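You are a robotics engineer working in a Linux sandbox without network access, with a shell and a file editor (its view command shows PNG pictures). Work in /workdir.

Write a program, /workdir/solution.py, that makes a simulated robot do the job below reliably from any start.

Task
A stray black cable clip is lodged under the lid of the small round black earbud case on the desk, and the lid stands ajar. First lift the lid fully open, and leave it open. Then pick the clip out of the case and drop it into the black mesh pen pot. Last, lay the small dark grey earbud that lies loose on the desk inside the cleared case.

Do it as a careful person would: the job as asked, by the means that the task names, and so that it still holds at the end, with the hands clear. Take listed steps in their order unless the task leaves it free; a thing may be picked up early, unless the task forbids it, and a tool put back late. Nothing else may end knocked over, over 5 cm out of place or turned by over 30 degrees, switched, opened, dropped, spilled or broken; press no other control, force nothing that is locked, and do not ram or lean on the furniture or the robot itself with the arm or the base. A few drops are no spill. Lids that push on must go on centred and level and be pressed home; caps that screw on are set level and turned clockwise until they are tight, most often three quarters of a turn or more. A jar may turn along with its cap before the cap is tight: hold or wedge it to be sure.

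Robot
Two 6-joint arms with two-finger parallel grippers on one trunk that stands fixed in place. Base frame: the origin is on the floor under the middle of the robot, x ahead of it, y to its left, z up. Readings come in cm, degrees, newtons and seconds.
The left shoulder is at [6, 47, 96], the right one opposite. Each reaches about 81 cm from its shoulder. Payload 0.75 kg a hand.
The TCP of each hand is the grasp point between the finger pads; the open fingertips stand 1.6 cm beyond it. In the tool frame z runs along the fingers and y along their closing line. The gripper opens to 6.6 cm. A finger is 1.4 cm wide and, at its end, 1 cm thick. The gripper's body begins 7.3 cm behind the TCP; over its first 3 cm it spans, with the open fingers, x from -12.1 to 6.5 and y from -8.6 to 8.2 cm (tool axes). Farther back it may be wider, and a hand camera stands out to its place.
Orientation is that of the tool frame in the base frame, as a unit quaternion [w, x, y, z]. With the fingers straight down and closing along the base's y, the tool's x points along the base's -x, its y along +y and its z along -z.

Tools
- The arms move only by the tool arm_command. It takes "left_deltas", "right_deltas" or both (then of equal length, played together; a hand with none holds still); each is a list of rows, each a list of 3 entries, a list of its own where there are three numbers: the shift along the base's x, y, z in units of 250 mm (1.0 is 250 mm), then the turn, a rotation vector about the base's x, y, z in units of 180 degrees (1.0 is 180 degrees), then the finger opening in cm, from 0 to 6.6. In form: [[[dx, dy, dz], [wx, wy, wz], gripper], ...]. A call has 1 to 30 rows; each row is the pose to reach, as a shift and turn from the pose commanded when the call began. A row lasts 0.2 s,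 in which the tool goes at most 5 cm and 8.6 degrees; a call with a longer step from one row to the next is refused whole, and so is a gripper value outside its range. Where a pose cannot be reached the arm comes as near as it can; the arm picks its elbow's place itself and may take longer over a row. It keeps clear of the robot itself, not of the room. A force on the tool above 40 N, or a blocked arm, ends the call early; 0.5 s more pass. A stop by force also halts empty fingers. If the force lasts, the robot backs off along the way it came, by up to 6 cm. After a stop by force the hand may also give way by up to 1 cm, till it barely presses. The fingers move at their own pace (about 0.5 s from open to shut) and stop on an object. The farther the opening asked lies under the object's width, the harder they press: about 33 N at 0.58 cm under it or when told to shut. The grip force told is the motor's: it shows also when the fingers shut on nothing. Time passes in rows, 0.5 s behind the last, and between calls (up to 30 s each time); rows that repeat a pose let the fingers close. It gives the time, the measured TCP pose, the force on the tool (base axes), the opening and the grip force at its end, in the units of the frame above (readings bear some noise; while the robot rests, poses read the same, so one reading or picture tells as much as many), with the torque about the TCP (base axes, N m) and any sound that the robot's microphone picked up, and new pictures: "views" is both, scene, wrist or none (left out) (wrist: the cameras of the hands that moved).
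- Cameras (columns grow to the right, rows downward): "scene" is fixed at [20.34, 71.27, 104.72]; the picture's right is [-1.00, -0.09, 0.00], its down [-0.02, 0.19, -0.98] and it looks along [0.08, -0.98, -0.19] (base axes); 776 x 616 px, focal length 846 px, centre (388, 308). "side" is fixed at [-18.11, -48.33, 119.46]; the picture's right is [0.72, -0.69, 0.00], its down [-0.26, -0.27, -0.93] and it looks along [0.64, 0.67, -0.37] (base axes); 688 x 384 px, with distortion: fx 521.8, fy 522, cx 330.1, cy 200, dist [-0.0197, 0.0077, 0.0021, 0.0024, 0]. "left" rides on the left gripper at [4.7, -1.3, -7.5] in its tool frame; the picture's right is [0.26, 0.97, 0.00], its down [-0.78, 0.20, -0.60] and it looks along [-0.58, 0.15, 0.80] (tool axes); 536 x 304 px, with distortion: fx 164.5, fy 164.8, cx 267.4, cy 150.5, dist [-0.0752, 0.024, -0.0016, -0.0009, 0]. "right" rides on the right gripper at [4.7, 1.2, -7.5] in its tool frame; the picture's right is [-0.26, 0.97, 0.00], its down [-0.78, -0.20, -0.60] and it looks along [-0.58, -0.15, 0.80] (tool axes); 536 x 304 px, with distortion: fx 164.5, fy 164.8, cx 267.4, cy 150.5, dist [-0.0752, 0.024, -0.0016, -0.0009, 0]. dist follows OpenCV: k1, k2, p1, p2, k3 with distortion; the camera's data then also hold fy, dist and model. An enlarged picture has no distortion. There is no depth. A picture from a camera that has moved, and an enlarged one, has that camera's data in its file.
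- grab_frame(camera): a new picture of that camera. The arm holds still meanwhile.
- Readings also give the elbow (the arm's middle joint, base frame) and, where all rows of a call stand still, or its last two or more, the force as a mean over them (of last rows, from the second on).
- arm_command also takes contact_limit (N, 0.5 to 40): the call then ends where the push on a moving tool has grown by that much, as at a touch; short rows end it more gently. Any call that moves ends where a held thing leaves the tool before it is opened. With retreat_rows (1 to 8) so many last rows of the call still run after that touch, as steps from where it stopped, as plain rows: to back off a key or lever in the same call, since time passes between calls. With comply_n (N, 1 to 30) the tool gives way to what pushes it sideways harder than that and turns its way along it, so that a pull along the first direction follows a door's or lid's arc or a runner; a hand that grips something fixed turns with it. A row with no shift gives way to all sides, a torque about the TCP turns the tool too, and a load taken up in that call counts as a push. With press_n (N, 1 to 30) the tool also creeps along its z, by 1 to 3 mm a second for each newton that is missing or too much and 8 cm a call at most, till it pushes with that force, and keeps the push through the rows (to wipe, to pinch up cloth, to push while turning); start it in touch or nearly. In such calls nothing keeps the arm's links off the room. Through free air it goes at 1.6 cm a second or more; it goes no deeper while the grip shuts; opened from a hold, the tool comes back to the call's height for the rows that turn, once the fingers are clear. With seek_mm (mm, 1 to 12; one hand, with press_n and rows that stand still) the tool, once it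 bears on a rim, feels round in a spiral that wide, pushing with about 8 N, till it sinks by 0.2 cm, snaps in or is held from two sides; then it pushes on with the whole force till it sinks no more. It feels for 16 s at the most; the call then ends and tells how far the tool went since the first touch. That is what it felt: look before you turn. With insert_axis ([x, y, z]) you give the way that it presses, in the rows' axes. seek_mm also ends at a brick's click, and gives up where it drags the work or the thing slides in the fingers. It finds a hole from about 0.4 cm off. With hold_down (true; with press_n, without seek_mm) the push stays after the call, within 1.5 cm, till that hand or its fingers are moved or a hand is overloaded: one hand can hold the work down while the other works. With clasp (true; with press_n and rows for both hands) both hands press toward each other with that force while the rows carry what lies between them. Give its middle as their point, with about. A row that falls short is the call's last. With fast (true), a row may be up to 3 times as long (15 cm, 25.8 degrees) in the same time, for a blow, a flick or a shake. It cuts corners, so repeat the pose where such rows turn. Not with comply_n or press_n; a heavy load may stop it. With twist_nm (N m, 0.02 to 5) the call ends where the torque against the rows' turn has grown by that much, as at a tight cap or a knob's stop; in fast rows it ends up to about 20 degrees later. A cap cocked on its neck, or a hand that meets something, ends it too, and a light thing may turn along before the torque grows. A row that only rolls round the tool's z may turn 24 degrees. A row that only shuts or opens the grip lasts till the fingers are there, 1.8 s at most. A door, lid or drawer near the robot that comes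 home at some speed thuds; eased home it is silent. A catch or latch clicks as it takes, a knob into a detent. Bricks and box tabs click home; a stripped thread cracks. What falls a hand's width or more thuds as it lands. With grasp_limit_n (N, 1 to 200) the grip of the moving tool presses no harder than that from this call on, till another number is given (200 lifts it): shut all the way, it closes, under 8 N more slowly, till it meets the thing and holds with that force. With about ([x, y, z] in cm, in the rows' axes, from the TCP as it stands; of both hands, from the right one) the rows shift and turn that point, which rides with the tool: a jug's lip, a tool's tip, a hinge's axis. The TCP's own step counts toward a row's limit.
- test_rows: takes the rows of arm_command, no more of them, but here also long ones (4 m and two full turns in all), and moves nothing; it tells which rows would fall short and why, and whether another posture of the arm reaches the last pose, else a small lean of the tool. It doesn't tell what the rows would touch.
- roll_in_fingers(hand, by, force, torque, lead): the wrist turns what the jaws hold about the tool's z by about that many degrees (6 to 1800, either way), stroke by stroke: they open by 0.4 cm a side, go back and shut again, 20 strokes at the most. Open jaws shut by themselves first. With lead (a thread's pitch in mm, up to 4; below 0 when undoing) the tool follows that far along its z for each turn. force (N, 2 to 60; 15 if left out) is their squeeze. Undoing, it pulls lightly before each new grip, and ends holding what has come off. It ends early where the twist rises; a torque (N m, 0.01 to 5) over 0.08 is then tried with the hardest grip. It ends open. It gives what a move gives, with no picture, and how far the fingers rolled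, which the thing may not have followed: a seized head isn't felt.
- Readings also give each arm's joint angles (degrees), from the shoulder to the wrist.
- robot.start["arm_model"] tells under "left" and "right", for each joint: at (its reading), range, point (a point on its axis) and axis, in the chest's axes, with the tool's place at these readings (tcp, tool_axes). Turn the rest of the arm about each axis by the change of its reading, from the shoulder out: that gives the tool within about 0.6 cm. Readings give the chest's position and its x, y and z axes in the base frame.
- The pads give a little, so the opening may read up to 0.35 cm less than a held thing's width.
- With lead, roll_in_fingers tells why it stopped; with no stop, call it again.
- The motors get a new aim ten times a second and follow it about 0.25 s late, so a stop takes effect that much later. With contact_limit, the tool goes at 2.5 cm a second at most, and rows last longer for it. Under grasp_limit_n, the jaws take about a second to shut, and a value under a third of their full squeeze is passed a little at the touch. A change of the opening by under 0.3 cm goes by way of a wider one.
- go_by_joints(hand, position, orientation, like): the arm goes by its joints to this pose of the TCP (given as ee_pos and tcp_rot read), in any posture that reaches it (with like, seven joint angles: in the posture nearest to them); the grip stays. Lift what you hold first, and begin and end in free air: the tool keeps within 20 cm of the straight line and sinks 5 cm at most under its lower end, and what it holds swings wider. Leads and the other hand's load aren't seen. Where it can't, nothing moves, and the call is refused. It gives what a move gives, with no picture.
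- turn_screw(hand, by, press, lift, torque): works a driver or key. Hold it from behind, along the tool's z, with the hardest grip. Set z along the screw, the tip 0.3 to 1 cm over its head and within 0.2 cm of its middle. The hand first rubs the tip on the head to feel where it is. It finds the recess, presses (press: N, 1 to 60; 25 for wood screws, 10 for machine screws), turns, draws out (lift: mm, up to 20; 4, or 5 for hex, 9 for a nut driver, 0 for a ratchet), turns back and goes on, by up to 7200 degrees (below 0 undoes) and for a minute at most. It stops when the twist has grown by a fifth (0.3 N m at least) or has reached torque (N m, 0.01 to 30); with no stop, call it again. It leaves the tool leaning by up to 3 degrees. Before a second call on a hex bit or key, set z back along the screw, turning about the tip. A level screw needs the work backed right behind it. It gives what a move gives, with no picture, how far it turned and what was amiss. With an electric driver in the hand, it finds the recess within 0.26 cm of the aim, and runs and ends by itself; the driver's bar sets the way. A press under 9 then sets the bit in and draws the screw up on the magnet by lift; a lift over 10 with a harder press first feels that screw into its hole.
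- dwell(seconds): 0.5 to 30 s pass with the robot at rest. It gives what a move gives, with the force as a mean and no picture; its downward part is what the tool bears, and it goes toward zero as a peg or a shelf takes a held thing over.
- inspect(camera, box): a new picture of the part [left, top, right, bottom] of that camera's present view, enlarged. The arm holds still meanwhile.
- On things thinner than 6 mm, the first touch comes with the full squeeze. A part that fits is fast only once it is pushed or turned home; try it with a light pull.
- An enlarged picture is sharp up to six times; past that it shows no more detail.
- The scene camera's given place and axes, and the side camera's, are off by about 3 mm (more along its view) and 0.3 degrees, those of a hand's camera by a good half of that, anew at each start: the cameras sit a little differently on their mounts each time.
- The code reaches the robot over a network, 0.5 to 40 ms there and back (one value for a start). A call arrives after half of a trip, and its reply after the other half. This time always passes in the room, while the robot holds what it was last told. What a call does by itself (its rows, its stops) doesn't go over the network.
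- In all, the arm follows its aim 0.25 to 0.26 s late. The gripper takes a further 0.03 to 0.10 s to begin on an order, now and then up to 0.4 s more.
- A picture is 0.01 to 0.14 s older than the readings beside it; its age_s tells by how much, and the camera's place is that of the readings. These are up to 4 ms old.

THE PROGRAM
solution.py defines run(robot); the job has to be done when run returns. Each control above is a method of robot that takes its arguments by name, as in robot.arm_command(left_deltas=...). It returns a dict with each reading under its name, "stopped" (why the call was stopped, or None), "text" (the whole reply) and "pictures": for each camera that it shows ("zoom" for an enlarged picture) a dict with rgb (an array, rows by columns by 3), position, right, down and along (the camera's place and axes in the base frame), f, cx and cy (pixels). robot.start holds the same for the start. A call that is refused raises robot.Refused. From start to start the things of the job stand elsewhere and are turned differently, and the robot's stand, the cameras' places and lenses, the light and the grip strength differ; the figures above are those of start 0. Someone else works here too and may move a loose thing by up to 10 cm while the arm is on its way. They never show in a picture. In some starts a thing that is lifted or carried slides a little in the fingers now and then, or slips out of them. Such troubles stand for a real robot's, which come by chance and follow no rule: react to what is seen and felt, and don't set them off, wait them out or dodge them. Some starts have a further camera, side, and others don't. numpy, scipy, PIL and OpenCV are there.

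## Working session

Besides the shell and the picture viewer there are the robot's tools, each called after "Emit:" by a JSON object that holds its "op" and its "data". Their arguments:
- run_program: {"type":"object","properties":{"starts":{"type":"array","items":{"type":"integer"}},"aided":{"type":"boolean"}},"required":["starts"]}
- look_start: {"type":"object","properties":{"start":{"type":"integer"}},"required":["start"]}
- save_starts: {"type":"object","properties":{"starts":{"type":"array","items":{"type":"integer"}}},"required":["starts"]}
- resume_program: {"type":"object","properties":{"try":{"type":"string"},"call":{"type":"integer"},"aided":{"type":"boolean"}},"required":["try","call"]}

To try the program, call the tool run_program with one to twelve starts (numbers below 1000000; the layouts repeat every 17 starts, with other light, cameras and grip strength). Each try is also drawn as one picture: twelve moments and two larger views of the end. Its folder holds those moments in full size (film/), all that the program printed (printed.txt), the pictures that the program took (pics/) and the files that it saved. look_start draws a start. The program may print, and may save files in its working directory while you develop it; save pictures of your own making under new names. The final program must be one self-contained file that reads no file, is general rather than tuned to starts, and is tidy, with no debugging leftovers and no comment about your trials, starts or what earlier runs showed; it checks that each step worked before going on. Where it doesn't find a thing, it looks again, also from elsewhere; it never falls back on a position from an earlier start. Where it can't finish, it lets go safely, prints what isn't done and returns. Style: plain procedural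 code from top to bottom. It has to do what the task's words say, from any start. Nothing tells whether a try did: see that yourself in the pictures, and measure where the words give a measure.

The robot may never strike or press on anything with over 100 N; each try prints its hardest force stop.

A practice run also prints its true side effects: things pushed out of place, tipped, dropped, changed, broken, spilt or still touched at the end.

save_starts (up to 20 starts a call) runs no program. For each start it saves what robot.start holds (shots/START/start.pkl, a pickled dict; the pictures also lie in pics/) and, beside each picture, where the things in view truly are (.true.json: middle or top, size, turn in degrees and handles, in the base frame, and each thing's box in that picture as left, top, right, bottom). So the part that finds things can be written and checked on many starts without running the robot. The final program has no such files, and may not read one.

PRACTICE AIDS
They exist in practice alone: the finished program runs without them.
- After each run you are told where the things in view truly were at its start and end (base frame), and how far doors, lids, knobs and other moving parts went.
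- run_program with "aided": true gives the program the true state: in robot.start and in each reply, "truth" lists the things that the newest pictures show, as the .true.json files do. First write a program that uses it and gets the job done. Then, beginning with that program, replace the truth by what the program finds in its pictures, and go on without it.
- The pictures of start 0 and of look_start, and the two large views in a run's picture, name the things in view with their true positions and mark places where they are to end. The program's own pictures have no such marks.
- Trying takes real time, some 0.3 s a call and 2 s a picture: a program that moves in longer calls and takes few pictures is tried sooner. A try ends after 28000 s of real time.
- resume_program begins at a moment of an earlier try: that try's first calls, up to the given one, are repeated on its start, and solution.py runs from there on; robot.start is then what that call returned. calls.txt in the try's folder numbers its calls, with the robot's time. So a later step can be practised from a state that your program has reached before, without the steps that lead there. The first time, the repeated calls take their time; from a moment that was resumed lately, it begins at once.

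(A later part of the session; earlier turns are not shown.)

Emit:
{"op": "run_program", "data": {"starts": [24,25,17,18,21,28,31,33], "aided": true}}

```text
start 24: the program ran to its end; ended at 260 s after 225 calls; force stops 0; side effects: none; picture: runs/017_start24/film.png
truly, at the start (base frame, cm): earbud case lid middle [45.7, 17.2, 78.8], turned to 24.8 degrees (shut 0.0, open 100.0); cable clip middle [45.0, 17.2, 76.4], turned -90.0 degrees; pen pot middle [45.9, 7.6, 80.2], turned 3.0 degrees; left earbud middle [55.2, 9.9, 75.6], turned 133.0 degrees; earbud case well top [45.0, 17.2, 76.1], turned -100.0 degrees; laptop side speaker level knob middle [64.8, 54.3, 97.0], turned to 135.0 degrees (shut 0.0, open 270.0); laptop fn key middle [50.6, 44.4, 76.6], slid to -0.0 (shut 0.0, open 0.1); laptop second alt key middle [48.7, 46.5, 76.6], slid to -0.0 (shut 0.0, open 0.1); earbud case middle [45.0, 17.2, 75.9], turned -90.0 degrees; laptop second ctrl key middle [52.8, 41.9, 76.6], slid to -0.0 (shut 0.0, open 0.1); laptop slash key middle [51.4, 46.3, 76.6], slid to -0.0 (shut 0.0, open 0.1); laptop space key middle [44.0, 51.8, 76.6], slid to -0.0 (shut 0.0, open 0.1); laptop full stop key middle [50.1, 47.7, 76.6], slid to -0.0 (shut 0.0, open 0.1); laptop comma key middle [48.9, 49.1, 76.6], slid to -0.0 (shut 0.0, open 0.1); laptop second shift key middle [53.7, 43.7, 76.6], slid to -0.0 (shut 0.0, open 0.1); laptop letter m key middle [47.6, 50.5, 76.6], slid to -0.0 (shut 0.0, open 0.1)
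truly, at the end (base frame, cm): earbud case lid middle [50.3, 17.0, 79.8], turned to 100.0 degrees (shut 0.0, open 100.0); cable clip middle [40.0, 9.0, 76.0], turned 151.0 degrees; pen pot middle [40.2, 8.9, 80.2], turned 2.0 degrees; left earbud middle [45.6, 18.2, 76.4], turned 120.0 degrees; earbud case well top [45.6, 18.0, 76.1], turned -112.0 degrees; earbud case middle [45.6, 18.0, 75.9], turned -102.0 degrees; clear pen middle [62.7, 24.8, 76.3], turned -68.0 degrees; sticky note pad middle [64.6, 16.8, 75.7], turned -87.0 degrees; red video plug middle [59.6, 37.2, 76.0], turned 42.0 degrees; laptop second ctrl key middle [52.8, 41.9, 76.6], slid to -0.0 (shut 0.0, open 0.1); jack adapter middle [73.8, 12.7, 91.9], turned -40.0 degrees; laptop fn key middle [50.6, 44.4, 76.6], slid to -0.0 (shut 0.0, open 0.1); laptop second shift key middle [53.7, 43.7, 76.6], slid to -0.0 (shut 0.0, open 0.1); usb adapter middle [73.7, 5.4, 91.8], turned -98.0 degrees; laptop enter key middle [55.4, 44.6, 76.6], slid to -0.0 (shut 0.0, open 0.1); silver usb plug middle [62.7, 40.6, 76.0], turned 42.0 degrees
truly, parts that move: earbud case lid turns from 0 (shut) to 100 (open) degrees: 24.8 at the start, 24.8 to 100 on the way, 100 at the end; laptop side speaker level knob turns from 0 (shut) to 270 (open) degrees: 135 at the start, 135 to 135 on the way, 135 at the end; laptop fn key slides from 0 (shut) to 1 (open) mm: -0 at the start, -0 to -0 on the way, -0 at the end; laptop second alt key slides from 0 (shut) to 1 (open) mm: -0 at the start, -0 to -0 on the way, -0 at the end; laptop second ctrl key slides from 0 (shut) to 1 (open) mm: -0 at the start, -0 to -0 on the way, -0 at the end; laptop slash key slides from 0 (shut) to 1 (open) mm: -0 at the start, -0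 to -0 on the way, -0 at the end; laptop space key slides from 0 (shut) to 1 (open) mm: -0 at the start, -0 to -0 on the way, -0 at the end; laptop full stop key slides from 0 (shut) to 1 (open) mm: -0 at the start, -0 to -0 on the way, -0 at the end

start 25: the program ran to its end; ended at 218 s after 164 calls; force stops 0; side effects: none; picture: runs/017_start25/film.png
truly, at the start (base frame, cm): earbud case lid middle [45.7, 22.1, 78.8], turned to 24.8 degrees (shut 0.0, open 100.0); cable clip middle [45.0, 22.1, 76.4], turned -90.0 degrees; pen pot middle [38.8, -0.4, 80.2], turned 37.0 degrees; left earbud middle [50.4, 2.9, 75.6], turned -64.0 degrees; earbud case well top [45.0, 22.1, 76.1], turned -100.0 degrees; earbud case middle [45.0, 22.1, 75.9], turned -90.0 degrees
truly, at the end (base frame, cm): earbud case lid middle [50.7, 22.0, 79.8], turned to 100.0 degrees (shut 0.0, open 100.0); cable clip middle [39.0, -0.5, 76.0], turned 150.0 degrees; pen pot middle [38.8, -0.4, 80.2], turned 37.0 degrees; left earbud middle [45.0, 21.9, 76.4], turned 7.0 degrees; earbud case well top [45.9, 21.9, 76.1], turned -99.0 degrees; earbud case middle [45.9, 21.9, 75.9], turned -89.0 degrees; clear pen middle [62.7, 29.8, 76.3], turned -68.0 degrees; sticky note pad middle [64.6, 21.8, 75.7], turned -87.0 degrees; jack adapter middle [73.8, 17.7, 91.9], turned -40.0 degrees; red video plug middle [59.6, 42.2, 76.0], turned 42.0 degrees; laptop second ctrl key middle [52.8, 46.9, 76.6], slid to -0.0 (shut 0.0, open 0.1); usb adapter middle [73.7, 10.4, 91.8], turned -98.0 degrees; laptop fn key middle [50.6, 49.4, 76.6], slid to -0.0 (shut 0.0, open 0.1); laptop second shift key middle [53.7, 48.7, 76.6], slid to -0.0 (shut 0.0, open 0.1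); bench side speaker level knob middle [56.1, -41.2, 97.0], turned to 135.0 degrees (shut 0.0, open 270.0); volume knob middle [69.6, 7.8, 77.8], turned to 0.0 degrees (shut 0.0, open 270.0)
truly, parts that move: earbud case lid turns from 0 (shut) to 100 (open) degrees: 24.8 at the start, 24.8 to 100 on the way, 100 at the end; bench side speaker level knob turns from 0 (shut) to 270 (open) degrees: 135 at the start, 135 to 135 on the way, 135 at the end; grey laptop lid turns from 0 (shut) to 105 (open) degrees: -0 at the start, -0 to -0 on the way, -0 at the end; clear pen button slides from 0 (shut) to 4 (open) mm: -0 at the start, -0 to -0 on the way, -0 at the end; volume knob turns from 0 (shut) to 270 (open) degrees: 0 at the start, 0 to 0 on the way, 0 at the end; mic gain knob turns from 0 (shut) to 270 (open) degrees: 0 at the start, 0 to 0 on the way, 0 at the end; bench side speaker power button slides from 0 (shut) to 2 (open) mm: -0 at the start, -0 to -0 on the way, -0 at the end; laptop second ctrl key slides from 0 (shut) to 1 (open) mm: -0 at the start, -0 to -0 on the way, -0 at the end

start 17: the program ran to its end; ended at 243 s after 181 calls; force stops 0; side effects: none; picture: runs/017_start17/film.png
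truly, at the start (base frame, cm): earbud case lid middle [38.8, 10.0, 78.8], turned to 24.8 degrees (shut 0.0, open 100.0); cable clip middle [38.1, 10.0, 76.4], turned -90.0 degrees; pen pot middle [39.7, -10.9, 80.2], turned -82.0 degrees; left earbud middle [31.0, -9.4, 75.6], turned -5.0 degrees; earbud case well top [38.1, 10.0, 76.1], turned -100.0 degrees; earbud case middle [38.1, 10.0, 75.9], turned -90.0 degrees; bench side speaker power button middle [62.2, -27.1, 96.8], slid to -0.0 (shut 0.0, open 0.2); grey laptop lid middle [45.8, -40.0, 77.0], turned to -0.0 degrees (shut 0.0, open 105.0); grey laptop middle [45.8, -40.1, 75.9], turned -147.0 degrees; tube cap middle [72.2, -22.9, 91.6], turned -76.0 degrees; sticky note pad middle [64.6, 21.8, 75.7], turned -87.0 degrees; usb adapter middle [73.7, 10.4, 91.8], turned -98.0 degrees; jack adapter middle [73.8, 17.7, 91.9], turned -40.0 degrees; mouse middle [67.8, -15.3, 77.4], turned -66.0 degrees; clear pen middle [62.7, 29.8, 76.3], turned -68.0 degrees; monitor power button middle [75.9, -8.6, 94.7], slid to -0.0 (shut 0.0, open 0.2)
truly, at the end (base frame, cm): earbud case lid middle [44.9, 9.3, 79.8], turned to 100.0 degrees (shut 0.0, open 100.0); cable clip middle [40.4, -12.0, 76.0], turned -60.0 degrees; pen pot middle [39.7, -10.9, 80.2], turned -82.0 degrees; left earbud middle [40.1, 9.7, 76.4], turned -1.0 degrees; earbud case well top [40.1, 9.8, 76.1], turned -106.0 degrees; earbud case middle [40.1, 9.8, 75.9], turned -96.0 degrees; bench side speaker level knob middle [56.1, -41.2, 97.0], turned to 135.0 degrees (shut 0.0, open 270.0); sticky note pad middle [64.6, 21.8, 75.7], turned -87.0 degrees; usb adapter middle [73.7, 10.4, 91.8], turned -98.0 degrees; volume knob middle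 [69.6, 7.8, 77.8], turned to 0.0 degrees (shut 0.0, open 270.0); clear pen middle [62.7, 29.8, 76.3], turned -68.0 degrees; jack adapter middle [73.8, 17.7, 91.9], turned -40.0 degrees; mic gain knob middle [69.5, 0.8, 78.0], turned to 0.0 degrees (shut 0.0, open 270.0); phantom power button middle [70.0, 2.7, 77.6], slid to -0.0 (shut 0.0, open 0.2); line gain knob middle [69.4, -3.7, 78.0], turned to 0.0 degrees (shut 0.0, open 270.0); grey laptop lid middle [45.8, -40.0, 77.0], turned to -0.0 degrees (shut 0.0, open 105.0)
truly, parts that move: earbud case lid turns from 0 (shut) to 100 (open) degrees: 24.8 at the start, 24.8 to 100 on the way, 100 at the end; bench side speaker power button slides from 0 (shut) to 2 (open) mm: -0 at the start, -0 to -0 on the way, -0 at the end; grey laptop lid turns from 0 (shut) to 105 (open) degrees: -0 at the start, -0 to -0 on the way, -0 at the end; monitor power button slides from 0 (shut) to 2 (open) mm: -0 at the start, -0 to -0 on the way, -0 at the end; clear pen button slides from 0 (shut) to 4 (open) mm: -0 at the start, -0 to -0 on the way, -0 at the end; laptop second ctrl key slides from 0 (shut) to 1 (open) mm: -0 at the start, -0 to -0 on the way, -0 at the end; laptop second alt key slides from 0 (shut) to 1 (open) mm: -0 at the start, -0 to -0 on the way, -0 at the end; laptop second shift key slides from 0 (shut) to 1 (open) mm: -0 at the start, -0 to -0 on the way, -0 at the end

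start 18: the program ran to its end; ended at 281 s after 225 calls; force stops 0; side effects: none; picture: runs/017_start18/film.png
truly, at the start (base frame, cm): earbud case lid middle [37.8, 15.0, 78.8], turned to 24.8 degrees (shut 0.0, open 100.0); cable clip middle [37.1, 15.0, 76.4], turned -90.0 degrees; pen pot middle [30.4, -2.6, 80.2], turned 157.0 degrees; left earbud middle [35.2, 6.1, 75.6], turned 97.0 degrees; earbud case well top [37.1, 15.0, 76.1], turned -100.0 degrees; earbud case middle [37.1, 15.0, 75.9], turned -90.0 degrees; jack adapter middle [68.8, 22.7, 91.9], turned -40.0 degrees; clear pen middle [57.7, 34.8, 76.3], turned -68.0 degrees; usb adapter middle [68.7, 15.4, 91.8], turned -98.0 degrees; monitor screen middle [72.8, 18.6, 108.2], turned to -0.0 degrees (shut 0.0, open 16.0); sticky note pad middle [59.6, 26.8, 75.7], turned -87.0 degrees; bench side speaker power button middle [57.2, -22.1, 96.8], slid to -0.0 (shut 0.0, open 0.2); laptop second ctrl key middle [47.8, 51.9, 76.6], slid to -0.0 (shut 0.0, open 0.1); laptop fn key middle [45.6, 54.4, 76.6], slid to -0.0 (shut 0.0, open 0.1); laptop second shift key middle [48.7, 53.7, 76.6], slid to -0.0 (shut 0.0, open 0.1); monitor middle [75.0, 18.4, 100.3], turned -88.0 degrees
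truly, at the end (base frame, cm): earbud case lid middle [42.6, 13.4, 79.8], turned to 100.0 degrees (shut 0.0, open 100.0); cable clip middle [29.6, -2.2, 76.0], turned 150.0 degrees; pen pot middle [30.4, -2.6, 80.2], turned 157.0 degrees; left earbud middle [38.1, 14.6, 76.4], turned 120.0 degrees; earbud case well top [38.0, 14.6, 76.1], turned -115.0 degrees; earbud case middle [38.0, 14.6, 75.9], turned -105.0 degrees; bench side speaker level knob middle [51.1, -36.2, 97.0], turned to 135.0 degrees (shut 0.0, open 270.0); sticky note pad middle [59.6, 26.8, 75.7], turned -87.0 degrees; usb adapter middle [68.7, 15.4, 91.8], turned -98.0 degrees; volume knob middle [64.6, 12.8, 77.8], turned to 0.0 degrees (shut 0.0, open 270.0); jack adapter middle [68.8, 22.7, 91.9], turned -40.0 degrees; clear pen middle [57.7, 34.8, 76.3], turned -68.0 degrees; mic gain knob middle [64.5, 5.8, 78.0], turned to 0.0 degrees (shut 0.0, open 270.0); phantom power button middle [65.0, 7.7, 77.6], slid to -0.0 (shut 0.0, open 0.2); line gain knob middle [64.4, 1.3, 78.0], turned to 0.0 degrees (shut 0.0, open 270.0); grey laptop lid middle [40.8, -35.0, 77.0], turned to -0.0 degrees (shut 0.0, open 105.0)
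truly, parts that move: earbud case lid turns from 0 (shut) to 100 (open) degrees: 24.8 at the start, 24.8 to 100 on the way, 100 at the end; monitor screen turns from 0 (shut) to 16 (open) degrees: -0 at the start, -0 to -0 on the way, -0 at the end; bench side speaker power button slides from 0 (shut) to 2 (open) mm: -0 at the start, -0 to -0 on the way, -0 at the end; laptop second ctrl key slides from 0 (shut) to 1 (open) mm: -0 at the start, -0 to -0 on the way, -0 at the end; laptop fn key slides from 0 (shut) to 1 (open) mm: -0 at the start, -0 to -0 on the way, -0 at the end; laptop second shift key slides from 0 (shut) to 1 (open) mm: -0 at the start, -0 to -0 on the way, -0 at the end; bench side speaker level knob turns from 0 (shut) to 270 (open) degrees: 135 at the start, 135 to 135 on the way, 135 at the end; grey laptop lid turns from 0 (shut) to 105 (open) degrees: -0 at the start, -0 to -0 on the way, -0 at the end

start 21: the program ran to its end; ended at 295 s after 219 calls; force stops 0; side effects: none; picture: runs/017_start21/film.png
truly, at the start (base frame, cm): earbud case lid middle [45.6, 15.0, 78.8], turned to 24.8 degrees (shut 0.0, open 100.0); cable clip middle [44.9, 15.0, 76.4], turned -90.0 degrees; pen pot middle [40.1, 3.7, 80.2], turned -179.0 degrees; left earbud middle [52.5, 14.0, 75.6], turned -103.0 degrees; earbud case well top [44.9, 15.0, 76.1], turned -100.0 degrees; bench side speaker power button middle [57.2, -22.1, 96.8], slid to -0.0 (shut 0.0, open 0.2); earbud case middle [44.9, 15.0, 75.9], turned -90.0 degrees; bench side speaker level knob middle [51.1, -36.2, 97.0], turned to 135.0 degrees (shut 0.0, open 270.0); tube cap middle [67.2, -17.9, 91.6], turned -76.0 degrees; grey laptop lid middle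 [40.8, -35.0, 77.0], turned to -0.0 degrees (shut 0.0, open 105.0)
truly, at the end (base frame, cm): earbud case lid middle [51.3, 14.8, 79.8], turned to 100.0 degrees (shut 0.0, open 100.0); cable clip middle [39.5, 4.1, 76.0], turned 149.0 degrees; pen pot middle [40.1, 3.7, 80.2], turned -179.0 degrees; left earbud middle [46.7, 15.0, 76.4], turned 29.0 degrees; earbud case well top [46.5, 15.1, 76.1], turned -103.0 degrees; earbud case middle [46.5, 15.1, 75.9], turned -93.0 degrees; usb adapter middle [68.7, 15.4, 91.8], turned -98.0 degrees; jack adapter middle [68.8, 22.7, 91.9], turned -40.0 degrees; volume knob middle [64.6, 12.8, 77.8], turned to 0.0 degrees (shut 0.0, open 270.0); sticky note pad middle [59.6, 26.8, 75.7], turned -87.0 degrees; mic gain knob middle [64.5, 5.8, 78.0], turned to 0.0 degrees (shut 0.0, open 270.0); clear pen middle [57.7, 34.8, 76.3], turned -68.0 degrees; line gain knob middle [64.4, 1.3, 78.0], turned to 0.0 degrees (shut 0.0, open 270.0); monitor dimmer button middle [70.7, 1.0, 94.7], slid to -0.0 (shut 0.0, open 0.2); bench side speaker level knob middle [51.1, -36.2, 97.0], turned to 135.0 degrees (shut 0.0, open 270.0); monitor screen middle [72.8, 18.6, 108.2], turned to -0.0 degrees (shut 0.0, open 16.0)
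truly, parts that move: earbud case lid turns from 0 (shut) to 100 (open) degrees: 24.8 at the start, 24.8 to 100 on the way, 100 at the end; bench side speaker power button slides from 0 (shut) to 2 (open) mm: -0 at the start, -0 to -0 on the way, -0 at the end; bench side speaker level knob turns from 0 (shut) to 270 (open) degrees: 135 at the start, 135 to 135 on the way, 135 at the end; grey laptop lid turns from 0 (shut) to 105 (open) degrees: -0 at the start, -0 to -0 on the way, -0 at the end; mic gain knob turns from 0 (shut) to 270 (open) degrees: 0 at the start, 0 to 0 on the way, 0 at the end; line gain knob turns from 0 (shut) to 270 (open) degrees: 0 at the start, 0 to 0 on the way, 0 at the end; volume knob turns from 0 (shut) to 270 (open) degrees: 0 at the start, 0 to 0 on the way, 0 at the end; monitor screen turns from 0 (shut) to 16 (open) degrees: -0 at the start, -0 to -0 on the way, -0 at the end

start 28: the program ran to its end; ended at 236 s after 184 calls; force stops 0; side effects: none; picture: runs/017_start28/film.png
truly, at the start (base frame, cm): earbud case lid middle [45.7, 15.8, 78.8], turned to 24.8 degrees (shut 0.0, open 100.0); cable clip middle [45.0, 15.8, 76.4], turned -90.0 degrees; pen pot middle [50.6, -3.9, 80.2], turned 148.0 degrees; left earbud middle [35.0, 3.7, 75.6], turned 173.0 degrees; earbud case well top [45.0, 15.8, 76.1], turned -100.0 degrees; laptop fn key middle [50.6, 44.4, 76.6], slid to -0.0 (shut 0.0, open 0.1); laptop second ctrl key middle [52.8, 41.9, 76.6], slid to -0.0 (shut 0.0, open 0.1); laptop second alt key middle [48.7, 46.5, 76.6], slid to -0.0 (shut 0.0, open 0.1); bench side speaker power button middle [62.2, -32.1, 96.8], slid to -0.0 (shut 0.0, open 0.2); earbud case middle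 [45.0, 15.8, 75.9], turned -90.0 degrees; laptop second shift key middle [53.7, 43.7, 76.6], slid to -0.0 (shut 0.0, open 0.1); laptop slash key middle [51.4, 46.3, 76.6], slid to -0.0 (shut 0.0, open 0.1); laptop full stop key middle [50.1, 47.7, 76.6], slid to -0.0 (shut 0.0, open 0.1); laptop comma key middle [48.9, 49.1, 76.6], slid to -0.0 (shut 0.0, open 0.1); laptop space key middle [44.0, 51.8, 76.6], slid to -0.0 (shut 0.0, open 0.1); laptop letter m key middle [47.6, 50.5, 76.6], slid to -0.0 (shut 0.0, open 0.1)
truly, at the end (base frame, cm): earbud case lid middle [50.7, 15.4, 79.8], turned to 100.0 degrees (shut 0.0, open 100.0); cable clip middle [52.4, -4.5, 77.2], turned 62.0 degrees; pen pot middle [50.6, -3.9, 80.2], turned 148.0 degrees; left earbud middle [45.9, 15.6, 76.4], turned 105.0 degrees; earbud case well top [45.9, 15.7, 76.1], turned -104.0 degrees; earbud case middle [45.9, 15.7, 75.9], turned -94.0 degrees; clear pen middle [62.7, 24.8, 76.3], turned -68.0 degrees; sticky note pad middle [64.6, 16.8, 75.7], turned -87.0 degrees; jack adapter middle [73.8, 12.7, 91.9], turned -40.0 degrees; usb adapter middle [73.7, 5.4, 91.8], turned -98.0 degrees; red video plug middle [59.6, 37.2, 76.0], turned 42.0 degrees; laptop second ctrl key middle [52.8, 41.9, 76.6], slid to -0.0 (shut 0.0, open 0.1); volume knob middle [69.6, 2.8, 77.8], turned to 0.0 degrees (shut 0.0, open 270.0); laptop fn key middle [50.6, 44.4, 76.6], slid to -0.0 (shut 0.0, open 0.1); laptop second shift key middle [53.7, 43.7, 76.6], slid to -0.0 (shut 0.0, open 0.1); usb hub middle [72.0, 26.1, 75.9], turned -93.0 degrees
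truly, parts that move: earbud case lid turns from 0 (shut) to 100 (open) degrees: 24.8 at the start, 24.8 to 100 on the way, 100 at the end; laptop fn key slides from 0 (shut) to 1 (open) mm: -0 at the start, -0 to -0 on the way, -0 at the end; laptop second ctrl key slides from 0 (shut) to 1 (open) mm: -0 at the start, -0 to -0 on the way, -0 at the end; laptop second alt key slides from 0 (shut) to 1 (open) mm: -0 at the start, -0 to -0 on the way, -0 at the end; bench side speaker power button slides from 0 (shut) to 2 (open) mm: -0 at the start, -0 to -0 on the way, -0 at the end; laptop second shift key slides from 0 (shut) to 1 (open) mm: -0 at the start, -0 to -0 on the way, -0 at the end; laptop slash key slides from 0 (shut) to 1 (open) mm: -0 at the start, -0 to -0 on the way, -0 at the end; laptop full stop key slides from 0 (shut) to 1 (open) mm: -0 at the start, -0 to -0 on the way, -0 at the end

start 31: the program ran to its end; ended at 223 s after 178 calls; force stops 0; side effects: none; picture: runs/017_start31/film.png
truly, at the start (base frame, cm): earbud case lid middle [40.7, 26.0, 78.8], turned to 24.8 degrees (shut 0.0, open 100.0); cable clip middle [40.0, 26.0, 76.4], turned -90.0 degrees; pen pot middle [35.0, 8.0, 80.2], turned 101.0 degrees; left earbud middle [46.9, 25.9, 75.6], turned -1.0 degrees; earbud case well top [40.0, 26.0, 76.1], turned -100.0 degrees; earbud case middle [40.0, 26.0, 75.9], turned -90.0 degrees; bench side speaker power button middle [57.2, -27.1, 96.8], slid to -0.0 (shut 0.0, open 0.2); usb adapter middle [68.7, 10.4, 91.8], turned -98.0 degrees; mic gain knob middle [64.5, 0.8, 78.0], turned to 0.0 degrees (shut 0.0, open 270.0); line gain knob middle [64.4, -3.7, 78.0], turned to 0.0 degrees (shut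 0.0, open 270.0); volume knob middle [64.6, 7.8, 77.8], turned to 0.0 degrees (shut 0.0, open 270.0)
truly, at the end (base frame, cm): earbud case lid middle [44.8, 26.1, 79.8], turned to 100.0 degrees (shut 0.0, open 100.0); cable clip middle [34.9, 9.0, 76.0], turned -10.0 degrees; pen pot middle [35.0, 8.0, 80.2], turned 101.0 degrees; left earbud middle [40.1, 26.2, 76.4], turned -90.0 degrees; earbud case well top [40.0, 26.2, 76.1], turned -102.0 degrees; earbud case middle [40.0, 26.2, 75.9], turned -92.0 degrees; clear pen middle [57.7, 29.8, 76.3], turned -68.0 degrees; laptop second ctrl key middle [47.8, 46.9, 76.6], slid to -0.0 (shut 0.0, open 0.1); sticky note pad middle [59.6, 21.8, 75.7], turned -87.0 degrees; red video plug middle [54.6, 42.2, 76.0], turned 42.0 degrees; bench side speaker level knob middle [51.1, -41.2, 97.0], turned to 135.0 degrees (shut 0.0, open 270.0); laptop fn key middle [45.6, 49.4, 76.6], slid to -0.0 (shut 0.0, open 0.1); laptop second shift key middle [48.7, 48.7, 76.6], slid to -0.0 (shut 0.0, open 0.1); laptop second alt key middle [43.7, 51.5, 76.6], slid to -0.0 (shut 0.0, open 0.1); laptop slash key middle [46.4, 51.3, 76.6], slid to -0.0 (shut 0.0, open 0.1); laptop enter key middle [50.4, 49.6, 76.6], slid to -0.0 (shut 0.0, open 0.1)
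truly, parts that move: earbud case lid turns from 0 (shut) to 100 (open) degrees: 24.8 at the start, 24.8 to 100 on the way, 100 at the end; bench side speaker power button slides from 0 (shut) to 2 (open) mm: -0 at the start, -0 to -0 on the way, -0 at the end; mic gain knob turns from 0 (shut) to 270 (open) degrees: 0 at the start, 0 to 0 on the way, 0 at the end; line gain knob turns from 0 (shut) to 270 (open) degrees: 0 at the start, 0 to 0 on the way, 0 at the end; volume knob turns from 0 (shut) to 270 (open) degrees: 0 at the start, 0 to 0 on the way, 0 at the end; bench side speaker level knob turns from 0 (shut) to 270 (open) degrees: 135 at the start, 135 to 135 on the way, 135 at the end; grey laptop lid turns from 0 (shut) to 105 (open) degrees: -0 at the start, -0 to -0 on the way, -0 at the end; clear pen button slides from 0 (shut) to 4 (open) mm: -0 at the start, -0 to -0 on the way, -0 at the end

start 33: the program ran to its end; ended at 187 s after 154 calls; force stops 0; side effects: none; picture: runs/017_start33/film.png
truly, at the start (base frame, cm): earbud case lid middle [40.7, 33.0, 78.8], turned to 24.8 degrees (shut 0.0, open 100.0); cable clip middle [40.0, 33.0, 76.4], turned -90.0 degrees; pen pot middle [32.2, 1.8, 80.2], turned -119.0 degrees; left earbud middle [40.6, 18.5, 75.6], turned 77.0 degrees; earbud case well top [40.0, 33.0, 76.1], turned -100.0 degrees; bench side speaker level knob middle [51.1, -36.2, 97.0], turned to 135.0 degrees (shut 0.0, open 270.0); grey laptop lid middle [40.8, -35.0, 77.0], turned to -0.0 degrees (shut 0.0, open 105.0); grey laptop middle [40.8, -35.1, 75.9], turned -147.0 degrees; bench side speaker power button middle [57.2, -22.1, 96.8], slid to -0.0 (shut 0.0, open 0.2); isolation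 pad middle [66.6, -34.3, 92.5], turned -112.0 degrees; bench side speaker middle [67.4, -34.6, 111.2], turned -112.0 degrees; receipt middle [60.4, -40.7, 75.4]; grey laptop charging plug middle [59.3, -31.5, 76.0], turned 123.0 degrees; lighter middle [66.4, -38.4, 75.9], turned -78.0 degrees; tube cap middle [67.2, -17.9, 91.6], turned -76.0 degrees; silver pen middle [63.4, -24.4, 75.8], turned 170.0 degrees
truly, at the end (base frame, cm): earbud case lid middle [46.3, 32.5, 79.8], turned to 100.0 degrees (shut 0.0, open 100.0); cable clip middle [32.0, 2.0, 76.0], turned -30.0 degrees; pen pot middle [32.2, 1.8, 80.2], turned -118.0 degrees; left earbud middle [42.1, 32.6, 76.4], turned 91.0 degrees; earbud case well top [41.4, 32.5, 76.1], turned -100.0 degrees; earbud case middle [41.4, 32.5, 75.9], turned -90.0 degrees; clear pen middle [57.7, 34.8, 76.3], turned -68.0 degrees; laptop second ctrl key middle [47.8, 51.9, 76.6], slid to -0.0 (shut 0.0, open 0.1); red video plug middle [54.6, 47.2, 76.0], turned 42.0 degrees; sticky note pad middle [59.6, 26.8, 75.7], turned -87.0 degrees; laptop fn key middle [45.6, 54.4, 76.6], slid to -0.0 (shut 0.0, open 0.1); laptop second shift key middle [48.7, 53.7, 76.6], slid to -0.0 (shut 0.0, open 0.1); laptop second alt key middle [43.7, 56.5, 76.6], slid to -0.0 (shut 0.0, open 0.1); bench side speaker level knob middle [51.1, -36.2, 97.0], turned to 135.0 degrees (shut 0.0, open 270.0); laptop enter key middle [50.4, 54.6, 76.6], slid to -0.0 (shut 0.0, open 0.1); laptop slash key middle [46.4, 56.3, 76.6], slid to -0.0 (shut 0.0, open 0.1)
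truly, parts that move: earbud case lid turns from 0 (shut) to 100 (open) degrees: 24.8 at the start, 24.8 to 100 on the way, 100 at the end; bench side speaker level knob turns from 0 (shut) to 270 (open) degrees: 135 at the start, 135 to 135 on the way, 135 at the end; grey laptop lid turns from 0 (shut) to 105 (open) degrees: -0 at the start, -0 to -0 on the way, -0 at the end; bench side speaker power button slides from 0 (shut) to 2 (open) mm: -0 at the start, -0 to -0 on the way, -0 at the end; laptop side speaker level knob turns from 0 (shut) to 270 (open) degrees: 135 at the start, 135 to 135 on the way, 135 at the end; monitor dimmer button slides from 0 (shut) to 2 (open) mm: -0 at the start, -0 to -0 on the way, -0 at the end; volume knob turns from 0 (shut) to 270 (open) degrees: 0 at the start, 0 to 0 on the way, 0 at the end; mic gain knob turns from 0 (shut) to 270 (open) degrees: 0 at the start, 0 to 0 on the way, 0 at the end
```

```bash
cd /workdir; python3 brief.py 017 | cut -c1-900; grep -h "INJECTED" runs/017_*/log.txt
```

```text
## 017_start17 <<51 desk front 30.0>> c3.8 c3.8 |51 push_lid c2.2 |69 locate clip s0.73 |76 pick clip c1.6 s0.61 s0.58 g1.03 <<92 INJECTED slip of clip at [39.18, 10.67, 79.83]>> <<93 STOPPED arm_command injected slip>> <<93 move False to [38.81 10.86 79.73] miss [-0.17  0.2  -1.54] rot 0.8 F [3.0, -2.4, 0.5] open 0.0 stretch 49.0>> |93 locate clip s0.74 |101 pick clip c1.2 s0.66 s0.61 g1.05 |118 drop_in_pot c4.0 |134 seen_in_pot s0.44 |143 pick bud c3.8 g1.93 |158 lay c0.5 |171 locate bud s0.61 [242.7s, real time 570 cpu 30] minq {'case': 0.84, 'pot': 0.5, 'earbud': 0.9} F30
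## 017_start18 <<54 desk front 25.25>> c1.1 c1.1 |54 push_lid c7.2 |72 locate clip s0.70 |79 pick clip c2.3 s0.63 s0.59 g1.05 |96 drop_in_pot <<96 INJECTED slip of clip at [35.78, 6.88, 86.09]>> <97 cable clip [38.0, 14.1, 79.8] -> [37.6, 9.1, 75.6] yaw -87.0 26.0 tilt 0> <<97 STOPPED arm_command injected slip>> <<97 travel False to [29.11 -2.24 94.95] miss [  7.46   9.11 -10.34] rot 80.7 F [1.6, -4.3, 4.3] open 0.0 stretch 4>> |97 seen_in_pot s0.08! |104 locate clip s0.03! |111 find clip |132 pick clip c6.9 g1.06 |147 drop_in_pot c1.5 |163 seen_in_pot s0.62 |171 pick bud c1.1 |177 locate bud s0.03! |184 find bud |186 pick bud c2.2 g1.93 |201 lay c1.6 |214 locate bud s0.57 [281.0s, real time 692 cpu 43] minq {'case': 0.84, 'pot': 0.62, 'earbud': 0.97, 'clip': 1.0} F21
## 017_start21 <<56 desk front 25.25>> cNone c1.5 |56 bare_spot |61 pick bud c1.5 g1.52 <<76 INJECTED slip of earbud at [51.49, 14.01, 80.11]>> <<77 STOPPED arm_command injected slip>> <<77 move False to [52.77 13.75 79.1 ] miss [-0.33  0.28 -0.48] rot 0.7 F [12.2, -7.2, -6.6] open 0.03 stretch 54.4>> |77 locate bud |85 find bud cNone c0.8 |87 bare_spot |92 pick bud c0.8 <99 left earbud [51.8, 14.2, 75.6] -> [48.2, 21.6, 75.6] yaw -103.0 -103.0 tilt 0> <100 no earbud q0.00> |103 locate bud |109 find bud c1.0 c1.6 |111 push_lid c0.5 |131 locate clip s0.73 |138 pick clip c1.6 s0.66 s0.62 g1.02 |155 drop_in_pot c1.5 |171 seen_in_pot s0.66 |179 pick bud c1.7 g1.94 |193 lay c1.7 |208 locate bud s0.64 [294.8s, real time 700 cpu 43] minq {'case': 0.86, 'pot': 0.71, 'earbud': 0.53} F20
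## 017_start24 <77 pen pot [45.9, 7.6, 80.2] -> [40.2, 8.9, 80.2] yaw 3.0 2.0 tilt 0> |80 find pot <<82 pot_stayed False [0.76, 0.7, 0.27]>> <<82 travel False to [37.06 17.31 85.26] miss [-0.04 -0.13 -0.03] rot 0.3 F [6.3, -14.2, -6.4] open 6.6 stretch 34.>> <<87 desk front 30.25>> c3.8 c2.6 |87 push_lid c4.6 |108 locate clip s0.73 |115 pick clip c2.1 s0.69 s0.66 g1.01 |132 drop_in_pot c0.2 |148 seen_in_pot s0.64 |155 pick bud c4.6 g0.0 |170 locate bud s0.04! |177 find bud |188 pick bud c2.4 <<200 INJECTED slip of earbud at [54.33, 10.04, 77.23]>> <<201 STOPPED arm_command injected slip>> g1.87 |202 lay c1.4 |215 locate bud s0.58 [260.4s, real time 654 cpu 42] minq {'case': 0.82, 'pot': 0.78, 'earbud': 0.83} F28
## 017_start25 <<58 desk front 29.75>> c5.3 c5.3 |58 push_lid c0.0 |78 locate clip s0.71 |85 pick clip c1.8 s0.68 s0.62 g1.03 |102 drop_in_pot c1.8 |118 seen_in_pot s0.60 |126 pick bud c5.3 g2.02 |142 lay c0.9 |156 locate bud s0.59 [217.9s, real time 551 cpu 29] minq {'case': 0.78, 'pot': 0.93, 'earbud': 0.77} F22
## 017_start28 <<54 desk front 29.75>> c0.8 c0.8 |54 push_lid c0.0 |73 locate clip s0.70 |80 pick clip c2.0 s0.72 s0.69 g1.01 |97 drop_in_pot c4.5 |113 seen_in_pot s0.25 |122 pick bud c0.8 g1.51 |137 lay c0.7 <<137 INJECTED slip of earbud at [42.41, 11.97, 83.22]>> <138 left earbud [34.8, 3.9, 78.6] -> [41.9, 11.7, 75.6] yaw 174.0 121.0 tilt 0> <<138 STOPPED arm_command injected slip>> <<138 travel False to [46.29 16.47 83.23] miss [-3.48 -4.64 -1.55] rot 30.5 F [8.6, -9.2, -5.7] open 0.0 stretch 51.>> |138 locate bud s0.03! |145 find bud |147 pick bud c1.0 g1.54 |161 lay c0.2 |174 locate bud s0.57 [235.5s, real time 575 cpu 32] minq {'case': 0.82, 'pot': 0.6, 'earbud': 1.0} F23
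## 017_start31 <<51 desk front 25.25>> cNone c1.2 |51 bare_spot |56 pick bud c1.2 g1.91 |70 lay c0.0 |81 locate bud |87 find bud c0.9 c0.9 |89 push_lid c0.6 |107 locate clip s0.67 |114 pick clip c1.9 s0.68 s0.65 g1.03 |131 drop_in_pot <<131 INJECTED slip of clip at [33.97, 8.06, 96.86]>> <132 cable clip [40.9, 25.9, 79.4] -> [34.9, 9.0, 76.0] yaw -91.0 -10.0 tilt 0> <<132 STOPPED arm_command injected slip>> <<132 travel False to [33.73  8.67 94.95] miss [0.01 0.08 0.46] rot 0.6 F [1.2, -0.3, -5.8] open 0.0 stretch 48.3 q >> |132 seen_in_pot s0.60 |139 pick bud c0.9 g1.53 |154 lay c0.4 |168 locate bud s0.59 [223.2s, real time 577 cpu 31] minq {'case': 0.86, 'pot': 0.94, 'earbud': 0.97} F23
## 017_start33 <<54 desk front 25.0>> c0.4 c0.4 |54 push_lid c0.8 |73 locate clip s0.72 |80 pick clip c1.7 s0.66 s0.63 g1.02 |96 drop_in_pot c0.3 |112 seen_in_pot s0.63 |119 pick bud c0.4 g1.52 |133 lay c0.2 |138 lay c0.8 <<143 INJECTED slip of earbud at [40.89, 32.5, 83.49]>> <<144 STOPPED arm_command injected slip>> <<144 move False to [41.22 32.13 79.88] miss [-0.25  0.22  1.78] rot 0.2 F [3.1, -1.2, 4.8] open 0.0 stretch 35.9>> |144 locate bud s0.58 [187.2s, real time 502 cpu 26] minq {'case': 0.84, 'pot': 0.9, 'earbud': 1.0} F26
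[ 92  108.3] INJECTED slip of clip at [39.18, 10.67, 79.83]
[ 96  112.7] INJECTED slip of clip at [35.78, 6.88, 86.09]
[ 76   86.9] INJECTED slip of earbud at [51.49, 14.01, 80.11]
[200  225.6] INJECTED slip of earbud at [54.33, 10.04, 77.23]
[137  177.0] INJECTED slip of earbud at [42.41, 11.97, 83.22]
[131  156.3] INJECTED slip of clip at [33.97, 8.06, 96.86]
[143  175.1] INJECTED slip of earbud at [40.89, 32.5, 83.49]
```

```bash
cd /workdir; awk '/^\[(7[0-9]|8[0-7]|15[5-9]|16[0-9]|17[0-9]|18[0-9]|19[0-9]|20[0-3]| 7[0-9]| 8[0-7]) /' runs/017_start24/log.txt | cut -c1-200 | grep -v "measure earbud no" ; echo; awk '/^\[(13[3-9]) /' runs/017_start33/log.txt | cut -c1-200; echo; awk '/^\[(17[1-7]) /' runs/017_start18/log.txt | cut -c1-200
```

```text
[ 72   63.5] travel True to [37.71 12.86 90.89] miss [ 0.04  0.09 -0.04] rot 0.1 F [8.5, -17.1, -2.9] open 6.6 stretch 47.4 q [ 61.  24.  88. -33.  71. 105.]
[ 73   63.5] measure case OK score 0.77 q 1.00 misfit 5/13 [45.47 17.31 75.3  -3.86 24.79 -0.  ] err [0.47 0.11] yaw 0.0 lid 24.8 off [-0.29 -0.05  0.38  0.61  0.04 -3.2 ] sh [0.32 0.06 0.18]
[ 75   63.5] measure pot OK score 0.54 q 0.87 misfit 5/11 [ 46.27   7.64  75.3  -25.62   0.     0.  ] err [0.37 0.04] off [-0.39 -0.08  0.04  0.75  0.24 -3.39] sh [0.27 0.06 0.18]
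[ 76   63.5] fingers False q 0.18 [-0.59  0.05  0.07]
[ 77   69.1]    TRUTH moved pen pot [45.9, 7.6, 80.2] -> [40.2, 8.9, 80.2] yaw 3.0 2.0 tilt 0
[ 80   69.1] == find pot
[ 80   69.1] == search ('pot',)
[ 82   69.1] measure pot OK score 0.22 q 0.78 misfit 5/327 [ 40.46   8.9   75.3  -12.32   0.     0.  ] err [ 0.26 -0.  ] off [-0.4  -0.11  0.07  0.75  0.19 -3.33] sh [0.27 0.05 0.19]
[ 82   69.1] -- search -> []
[ 82   69.1] -- find -> True
[ 82   69.1] pot_stayed False [0.76, 0.7, 0.27]
[ 82   69.1] travel False to [37.06 17.31 85.26] miss [-0.04 -0.13 -0.03] rot 0.3 F [6.3, -14.2, -6.4] open 6.6 stretch 34.8 q [ 61.  15. 121. -63.  39. 113.]
[ 86   76.4] travel True to [26.  25.  99.3] miss [0.09 0.01 0.04] rot 0.3 F [0.7, -2.3, -10.0] open 6.6 stretch 38.8 q [ 49. -11. 112.  -1.  79.  37.]
[ 87   76.4] desk front 30.25
[ 87   76.4] -- survey -> None
[ 87   76.4] == make_way
[ 87   76.4] == barred
[ 87   76.4] choose ('cost 3.8 gap 1.05', (np.float64(3.5173006640656084), [np.float64(5.726282619502557), 0.2792526803190927, 0.0, np.float64(3.5173006640656084)]))
[ 87   76.4] choose ('cost 2.6 gap 1.39', (np.float64(3.4299999999999926), [np.float64(5.464483231703408), 0.2792526803190927, 0.0, np.float64(3.4299999999999926)]))
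[ 87   76.4] -- barred -> False
[ 87   76.4] -- make_way -> None
[ 87   76.4] == open_lid
[ 87   76.4] == push_lid
[ 87   76.4] choose ('cost 4.6 gap 1.76', (0, -0.6981317007977318, 0.8377580409572782))
[155  176.9] spot pot clip True 0.64 [39.93  9.16 75.7 ] 60 err [-0.07  0.16] yaw 151.0
[155  176.9] -- seen_in_pot -> True
[155  176.9] -- remove_clip -> None
[155  176.9] == stow_earbud
[155  176.9] == pick earbud
[155  176.9] choose ('cost 4.6 gap 1.20', (np.float64(3.559381560404045), [np.float64(5.989498502111589), 0.2792526803190927, 0.0, np.float64(3.559381560404045)]))
[156  179.2] grip 3.56 -> 3.62 0.0
[160  183.8] travel True to [53.93 10.59 82.25] miss [0.18 0.02 0.17] rot 0.3 F [-14.7, 10.5, 3.4] open 3.62 stretch 55.2 q [40. 48. 59. -8. 58. 29.]
[161  183.8] measure earbud OK score 0.65 q 1.00 misfit 1/2 [ 55.56  10.07  75.3  132.97   0.    -0.  ] err [0.36 0.17] yaw 133.0 off [-0.27 -0.97  0.48  0.81  0.25 -3.22] sh [ 0.13  0.25 -0.29]
[162  186.3] move True to [54.85 10.29 78.89] miss [0.22 0.06 0.1 ] rot 0.3 F [-18.7, 16.3, 3.3] open 3.62 stretch 55.8
[163  186.3] measure earbud OK score 0.65 q 1.00 misfit 1/1 [ 55.56  10.07  75.3  132.99   0.    -0.  ] err [0.36 0.17] yaw 133.0 off [-0.25 -0.95  0.45  0.8   0.22 -3.21] sh [ 0.11  0.26 -0.29]
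[164  188.6] move True to [55.29 10.15 77.25] miss [ 0.01 -0.06 -0.  ] rot 0.4 F [-19.3, 14.9, 4.2] open 3.62 stretch 55.9
[165  190.0] move True to [55.53 10.07 76.39] miss [-0.   -0.22  0.06] rot 0.5 F [-20.8, 16.6, 3.6] open 3.62 stretch 56.2
[166  191.1] move True to [55.68 10.03 75.86] miss [-0.02  0.04 -0.04] rot 0.1 F [-20.9, 17.4, 3.5] open 3.62 stretch 56.3
[167  192.2] move True to [55.77 10.   75.52] miss [0.09 0.08 0.08] rot 0.3 F [-2.3, 2.7, 3.6] open 3.62 stretch 56.4
[168  194.5]    TRUTH moved left earbud [55.2, 9.9, 75.6] -> [54.1, 10.4, 75.6] yaw 133.0 160.0 tilt 0
[168  194.5] grip 0 -> 0.0 0.0
[169  195.9] grip 3.56 -> 3.59 0.0
[170  198.2] move True to [54.93 10.39 78.89] miss [-0.19  0.09 -0.57] rot 0.7 F [21.1, -17.1, -7.9] open 3.59 stretch 55.6
[170  198.2] -- pick -> False
[170  198.2] == locate earbud
[171  199.5] grip 6.6 -> 6.59 0.1
[171  199.5] == check_case
[175  204.0] travel True to [45.07 19.22 86.15] miss [0.11 0.03 0.21] rot 0.4 F [16.3, -12.0, -3.7] open 6.59 stretch 45.6 q [36. 24. 93. -2. 53. 10.]
[176  204.0] measure case OK score 1.09 q 0.95 misfit 4/7 [ 46.26  18.2   75.3  -12.2   99.37  -0.01] err [0.66 0.1 ] yaw -12.0 lid 100.0 off [-0.4  -0.73  0.04  0.69  0.05 -3.26] sh [ 0.11  0.36 -0.2
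[176  204.0] -- check_case -> None
[177  204.0] spot case earbud False 0.04 [55.57 10.05 75.3 ] 133 err [ 1.47 -0.35] yaw 160.0
[177  204.0] == find earbud
[177  204.0] == search ('earbud',)
[182  204.0] -- search -> ['earbud']
[186  210.4] travel True to [43.74 10.21 98.79] miss [-0.02 -0.04  0.33] rot 0.2 F [-8.3, 10.7, -3.3] open 6.59 stretch 51.9 q [ 50.  22.  72. -13.  70.  40.]
[186  210.4] == search ['earbud']
[188  210.4] measure earbud OK score 0.65 q 1.00 misfit 2/167 [ 54.75  10.54  75.3  158.81   0.     0.  ] err [0.65 0.14] yaw 160.0 off [-0.39 -0.69  0.09  0.7   0.03 -3.25] sh [ 0.11  0.36 -0.29]
[188  210.4] -- search -> []
[188  210.4] -- find -> True
[188  210.4] -- locate -> True
[188  210.4] == pick earbud
[188  210.4] choose ('cost 2.4 gap 0.92', (np.float64(3.4299999999999997), [np.float64(5.913363461326975), 0.2792526803190927, 0.0, np.float64(3.4299999999999997)]))
[189  213.2] grip 3.43 -> 3.4 0.0
[193  217.3] travel True to [53.15 11.16 82.25] miss [0.11 0.15 0.01] rot 0.2 F [-14.8, 10.5, 3.6] open 3.4 stretch 53.9 q [40. 45. 65. -7. 55. 24.]
[194  217.3] measure earbud OK score 0.65 q 1.00 misfit 1/1 [ 54.7   10.6   75.3  159.05   0.     0.  ] err [0.6 0.2] yaw 160.0 off [-0.34 -0.74  0.08  0.68  0.07 -3.17] sh [ 0.14  0.34 -0.34]
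[195  219.9] move True to [54.01 10.87 78.89] miss [-0.08 -0.13 -0.01] rot 0.4 F [-17.2, 13.2, 4.3] open 3.4 stretch 54.6
[196  219.9] measure earbud OK score 0.65 q 1.00 misfit 1/1 [ 54.68  10.61  75.3  158.95   0.     0.  ] err [0.58 0.21] yaw 160.0 off [-0.33 -0.77  0.1   0.69  0.06 -3.16] sh [ 0.14  0.33 -0.37]
[197  222.2] move True to [54.42 10.71 77.25] miss [ 0.02 -0.04 -0.01] rot 0.2 F [-12.4, 10.7, 3.8] open 3.4 stretch 54.9
[198  223.6] move True to [54.65 10.62 76.39] miss [0.02 0.03 0.04] rot 0.2 F [-17.3, 14.3, 4.0] open 3.4 stretch 55.0
[199  224.7] move True to [54.79 10.57 75.86] miss [-0.03  0.03 -0.07] rot 0.2 F [-18.1, 14.2, 4.6] open 3.4 stretch 55.1
[200  225.6] move True to [54.88 10.53 75.52] miss [-0.01 -0.01  0.04] rot 0.4 F [-18.6, 14.6, 5.1] open 3.4 stretch 55.2
[200  225.6] INJECTED slip of earbud at [54.33, 10.04, 77.23]
[201  229.4] STOPPED arm_command injected slip
[201  229.4] grip 0 -> 1.87 27.1
[202  231.8]    TRUTH moved left earbud [54.2, 10.4, 75.7] -> [53.2, 11.0, 78.3] yaw 160.0 160.0 tilt 0
[202  231.8] move True to [54.19 10.78 79.02] miss [-0.09  0.2  -0.7 ] rot 0.4 F [20.9, -15.9, -7.8] open 1.87 stretch 54.5
[202  231.8] -- pick -> True
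[202  231.8] == lay
[202  231.8] choose ('cost 1.4 gap 0.91', (2.77, [-1.0471975511965976, 0.4188790204786391, 0, 2.77]))
[203  238.2]    TRUTH moved left earbud [53.2, 11.0, 78.3] -> [44.4, 20.5, 83.6] yaw 160.0 121.0 tilt 9

[133  168.3]    TRUTH moved left earbud [40.6, 18.5, 75.7] -> [40.6, 18.6, 78.8] yaw 77.0 76.0 tilt 1
[133  168.3] move True to [40.87 17.93 78.86] miss [-0.07  0.12 -0.35] rot 0.4 F [-0.4, -0.2, -10.4] open 1.52 stretch 45.6
[133  168.3] -- pick -> True
[133  168.3] == lay
[133  168.3] choose ('cost 0.2 gap 1.02', (2.42, [0.0, 0.0, 0, 2.42]))
[134  172.3]    TRUTH moved left earbud [40.6, 18.6, 78.8] -> [40.1, 32.8, 83.6] yaw 76.0 90.0 tilt 0
[137  172.3] travel True to [40.23 32.46 83.23] miss [-0.01 -0.01  0.16] rot 0.4 F [14.9, -7.1, -4.6] open 1.52 stretch 38.1 q [ 22.  14. 115.   3.  49.  23.]
[138  172.3] measure case OK score 0.13 q 0.84 misfit 1/40 [41.61 32.13 75.3   0.35 99.57 -0.  ] err [ 0.21 -0.37] yaw 0.0 lid 100.0 off [-0.16 -0.17 -0.31 -3.1   2.33 -2.02] sh [ 0.14 -1.   -0.14]
[138  172.3] -- lay -> None
[138  172.3] == lay
[138  172.3] choose ('cost 0.8 gap 1.05', (2.42, [0.0, 0.13962634015954636, 0, 2.42]))
[139  175.1]    TRUTH moved left earbud [40.1, 32.8, 83.6] -> [40.7, 32.5, 83.5] yaw 90.0 90.0 tilt 8

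[171  206.3] spot pot clip True 0.62 [29.6 -2.7 75.7] 59 err [ 0.  -0.5] yaw 150.0
[171  206.3] -- seen_in_pot -> True
[171  206.3] -- remove_clip -> None
[171  206.3] == stow_earbud
[171  206.3] == pick earbud
[171  206.3] choose ('cost 1.1 gap 1.56', (np.float64(3.03), [np.float64(6.408361599190133), -0.2792526803190927, 0.0, np.float64(3.03)]))
[172  208.5] grip 3.03 -> 3.02 0.1
[176  213.6] travel True to [37.14  5.81 82.24] miss [ 0.02  0.28 -0.17] rot 0.3 F [3.8, -2.2, 5.3] open 3.02 stretch 55.2 q [48. 46. 63. 11. 79. 52.]
[177  213.6] measure earbud OK score 0.63 q 1.00 misfit 2/80 [ 34.68   4.88  75.29 113.25   0.    -0.01] err [ 0.48 -0.72] yaw 113.0 off [-0.09 -0.73 -0.02  2.54  2.27 -0.23] sh [ 1.01 -0.07 -0.3 ]
[177  213.6] -- pick -> False
[177  213.6] == locate earbud
```

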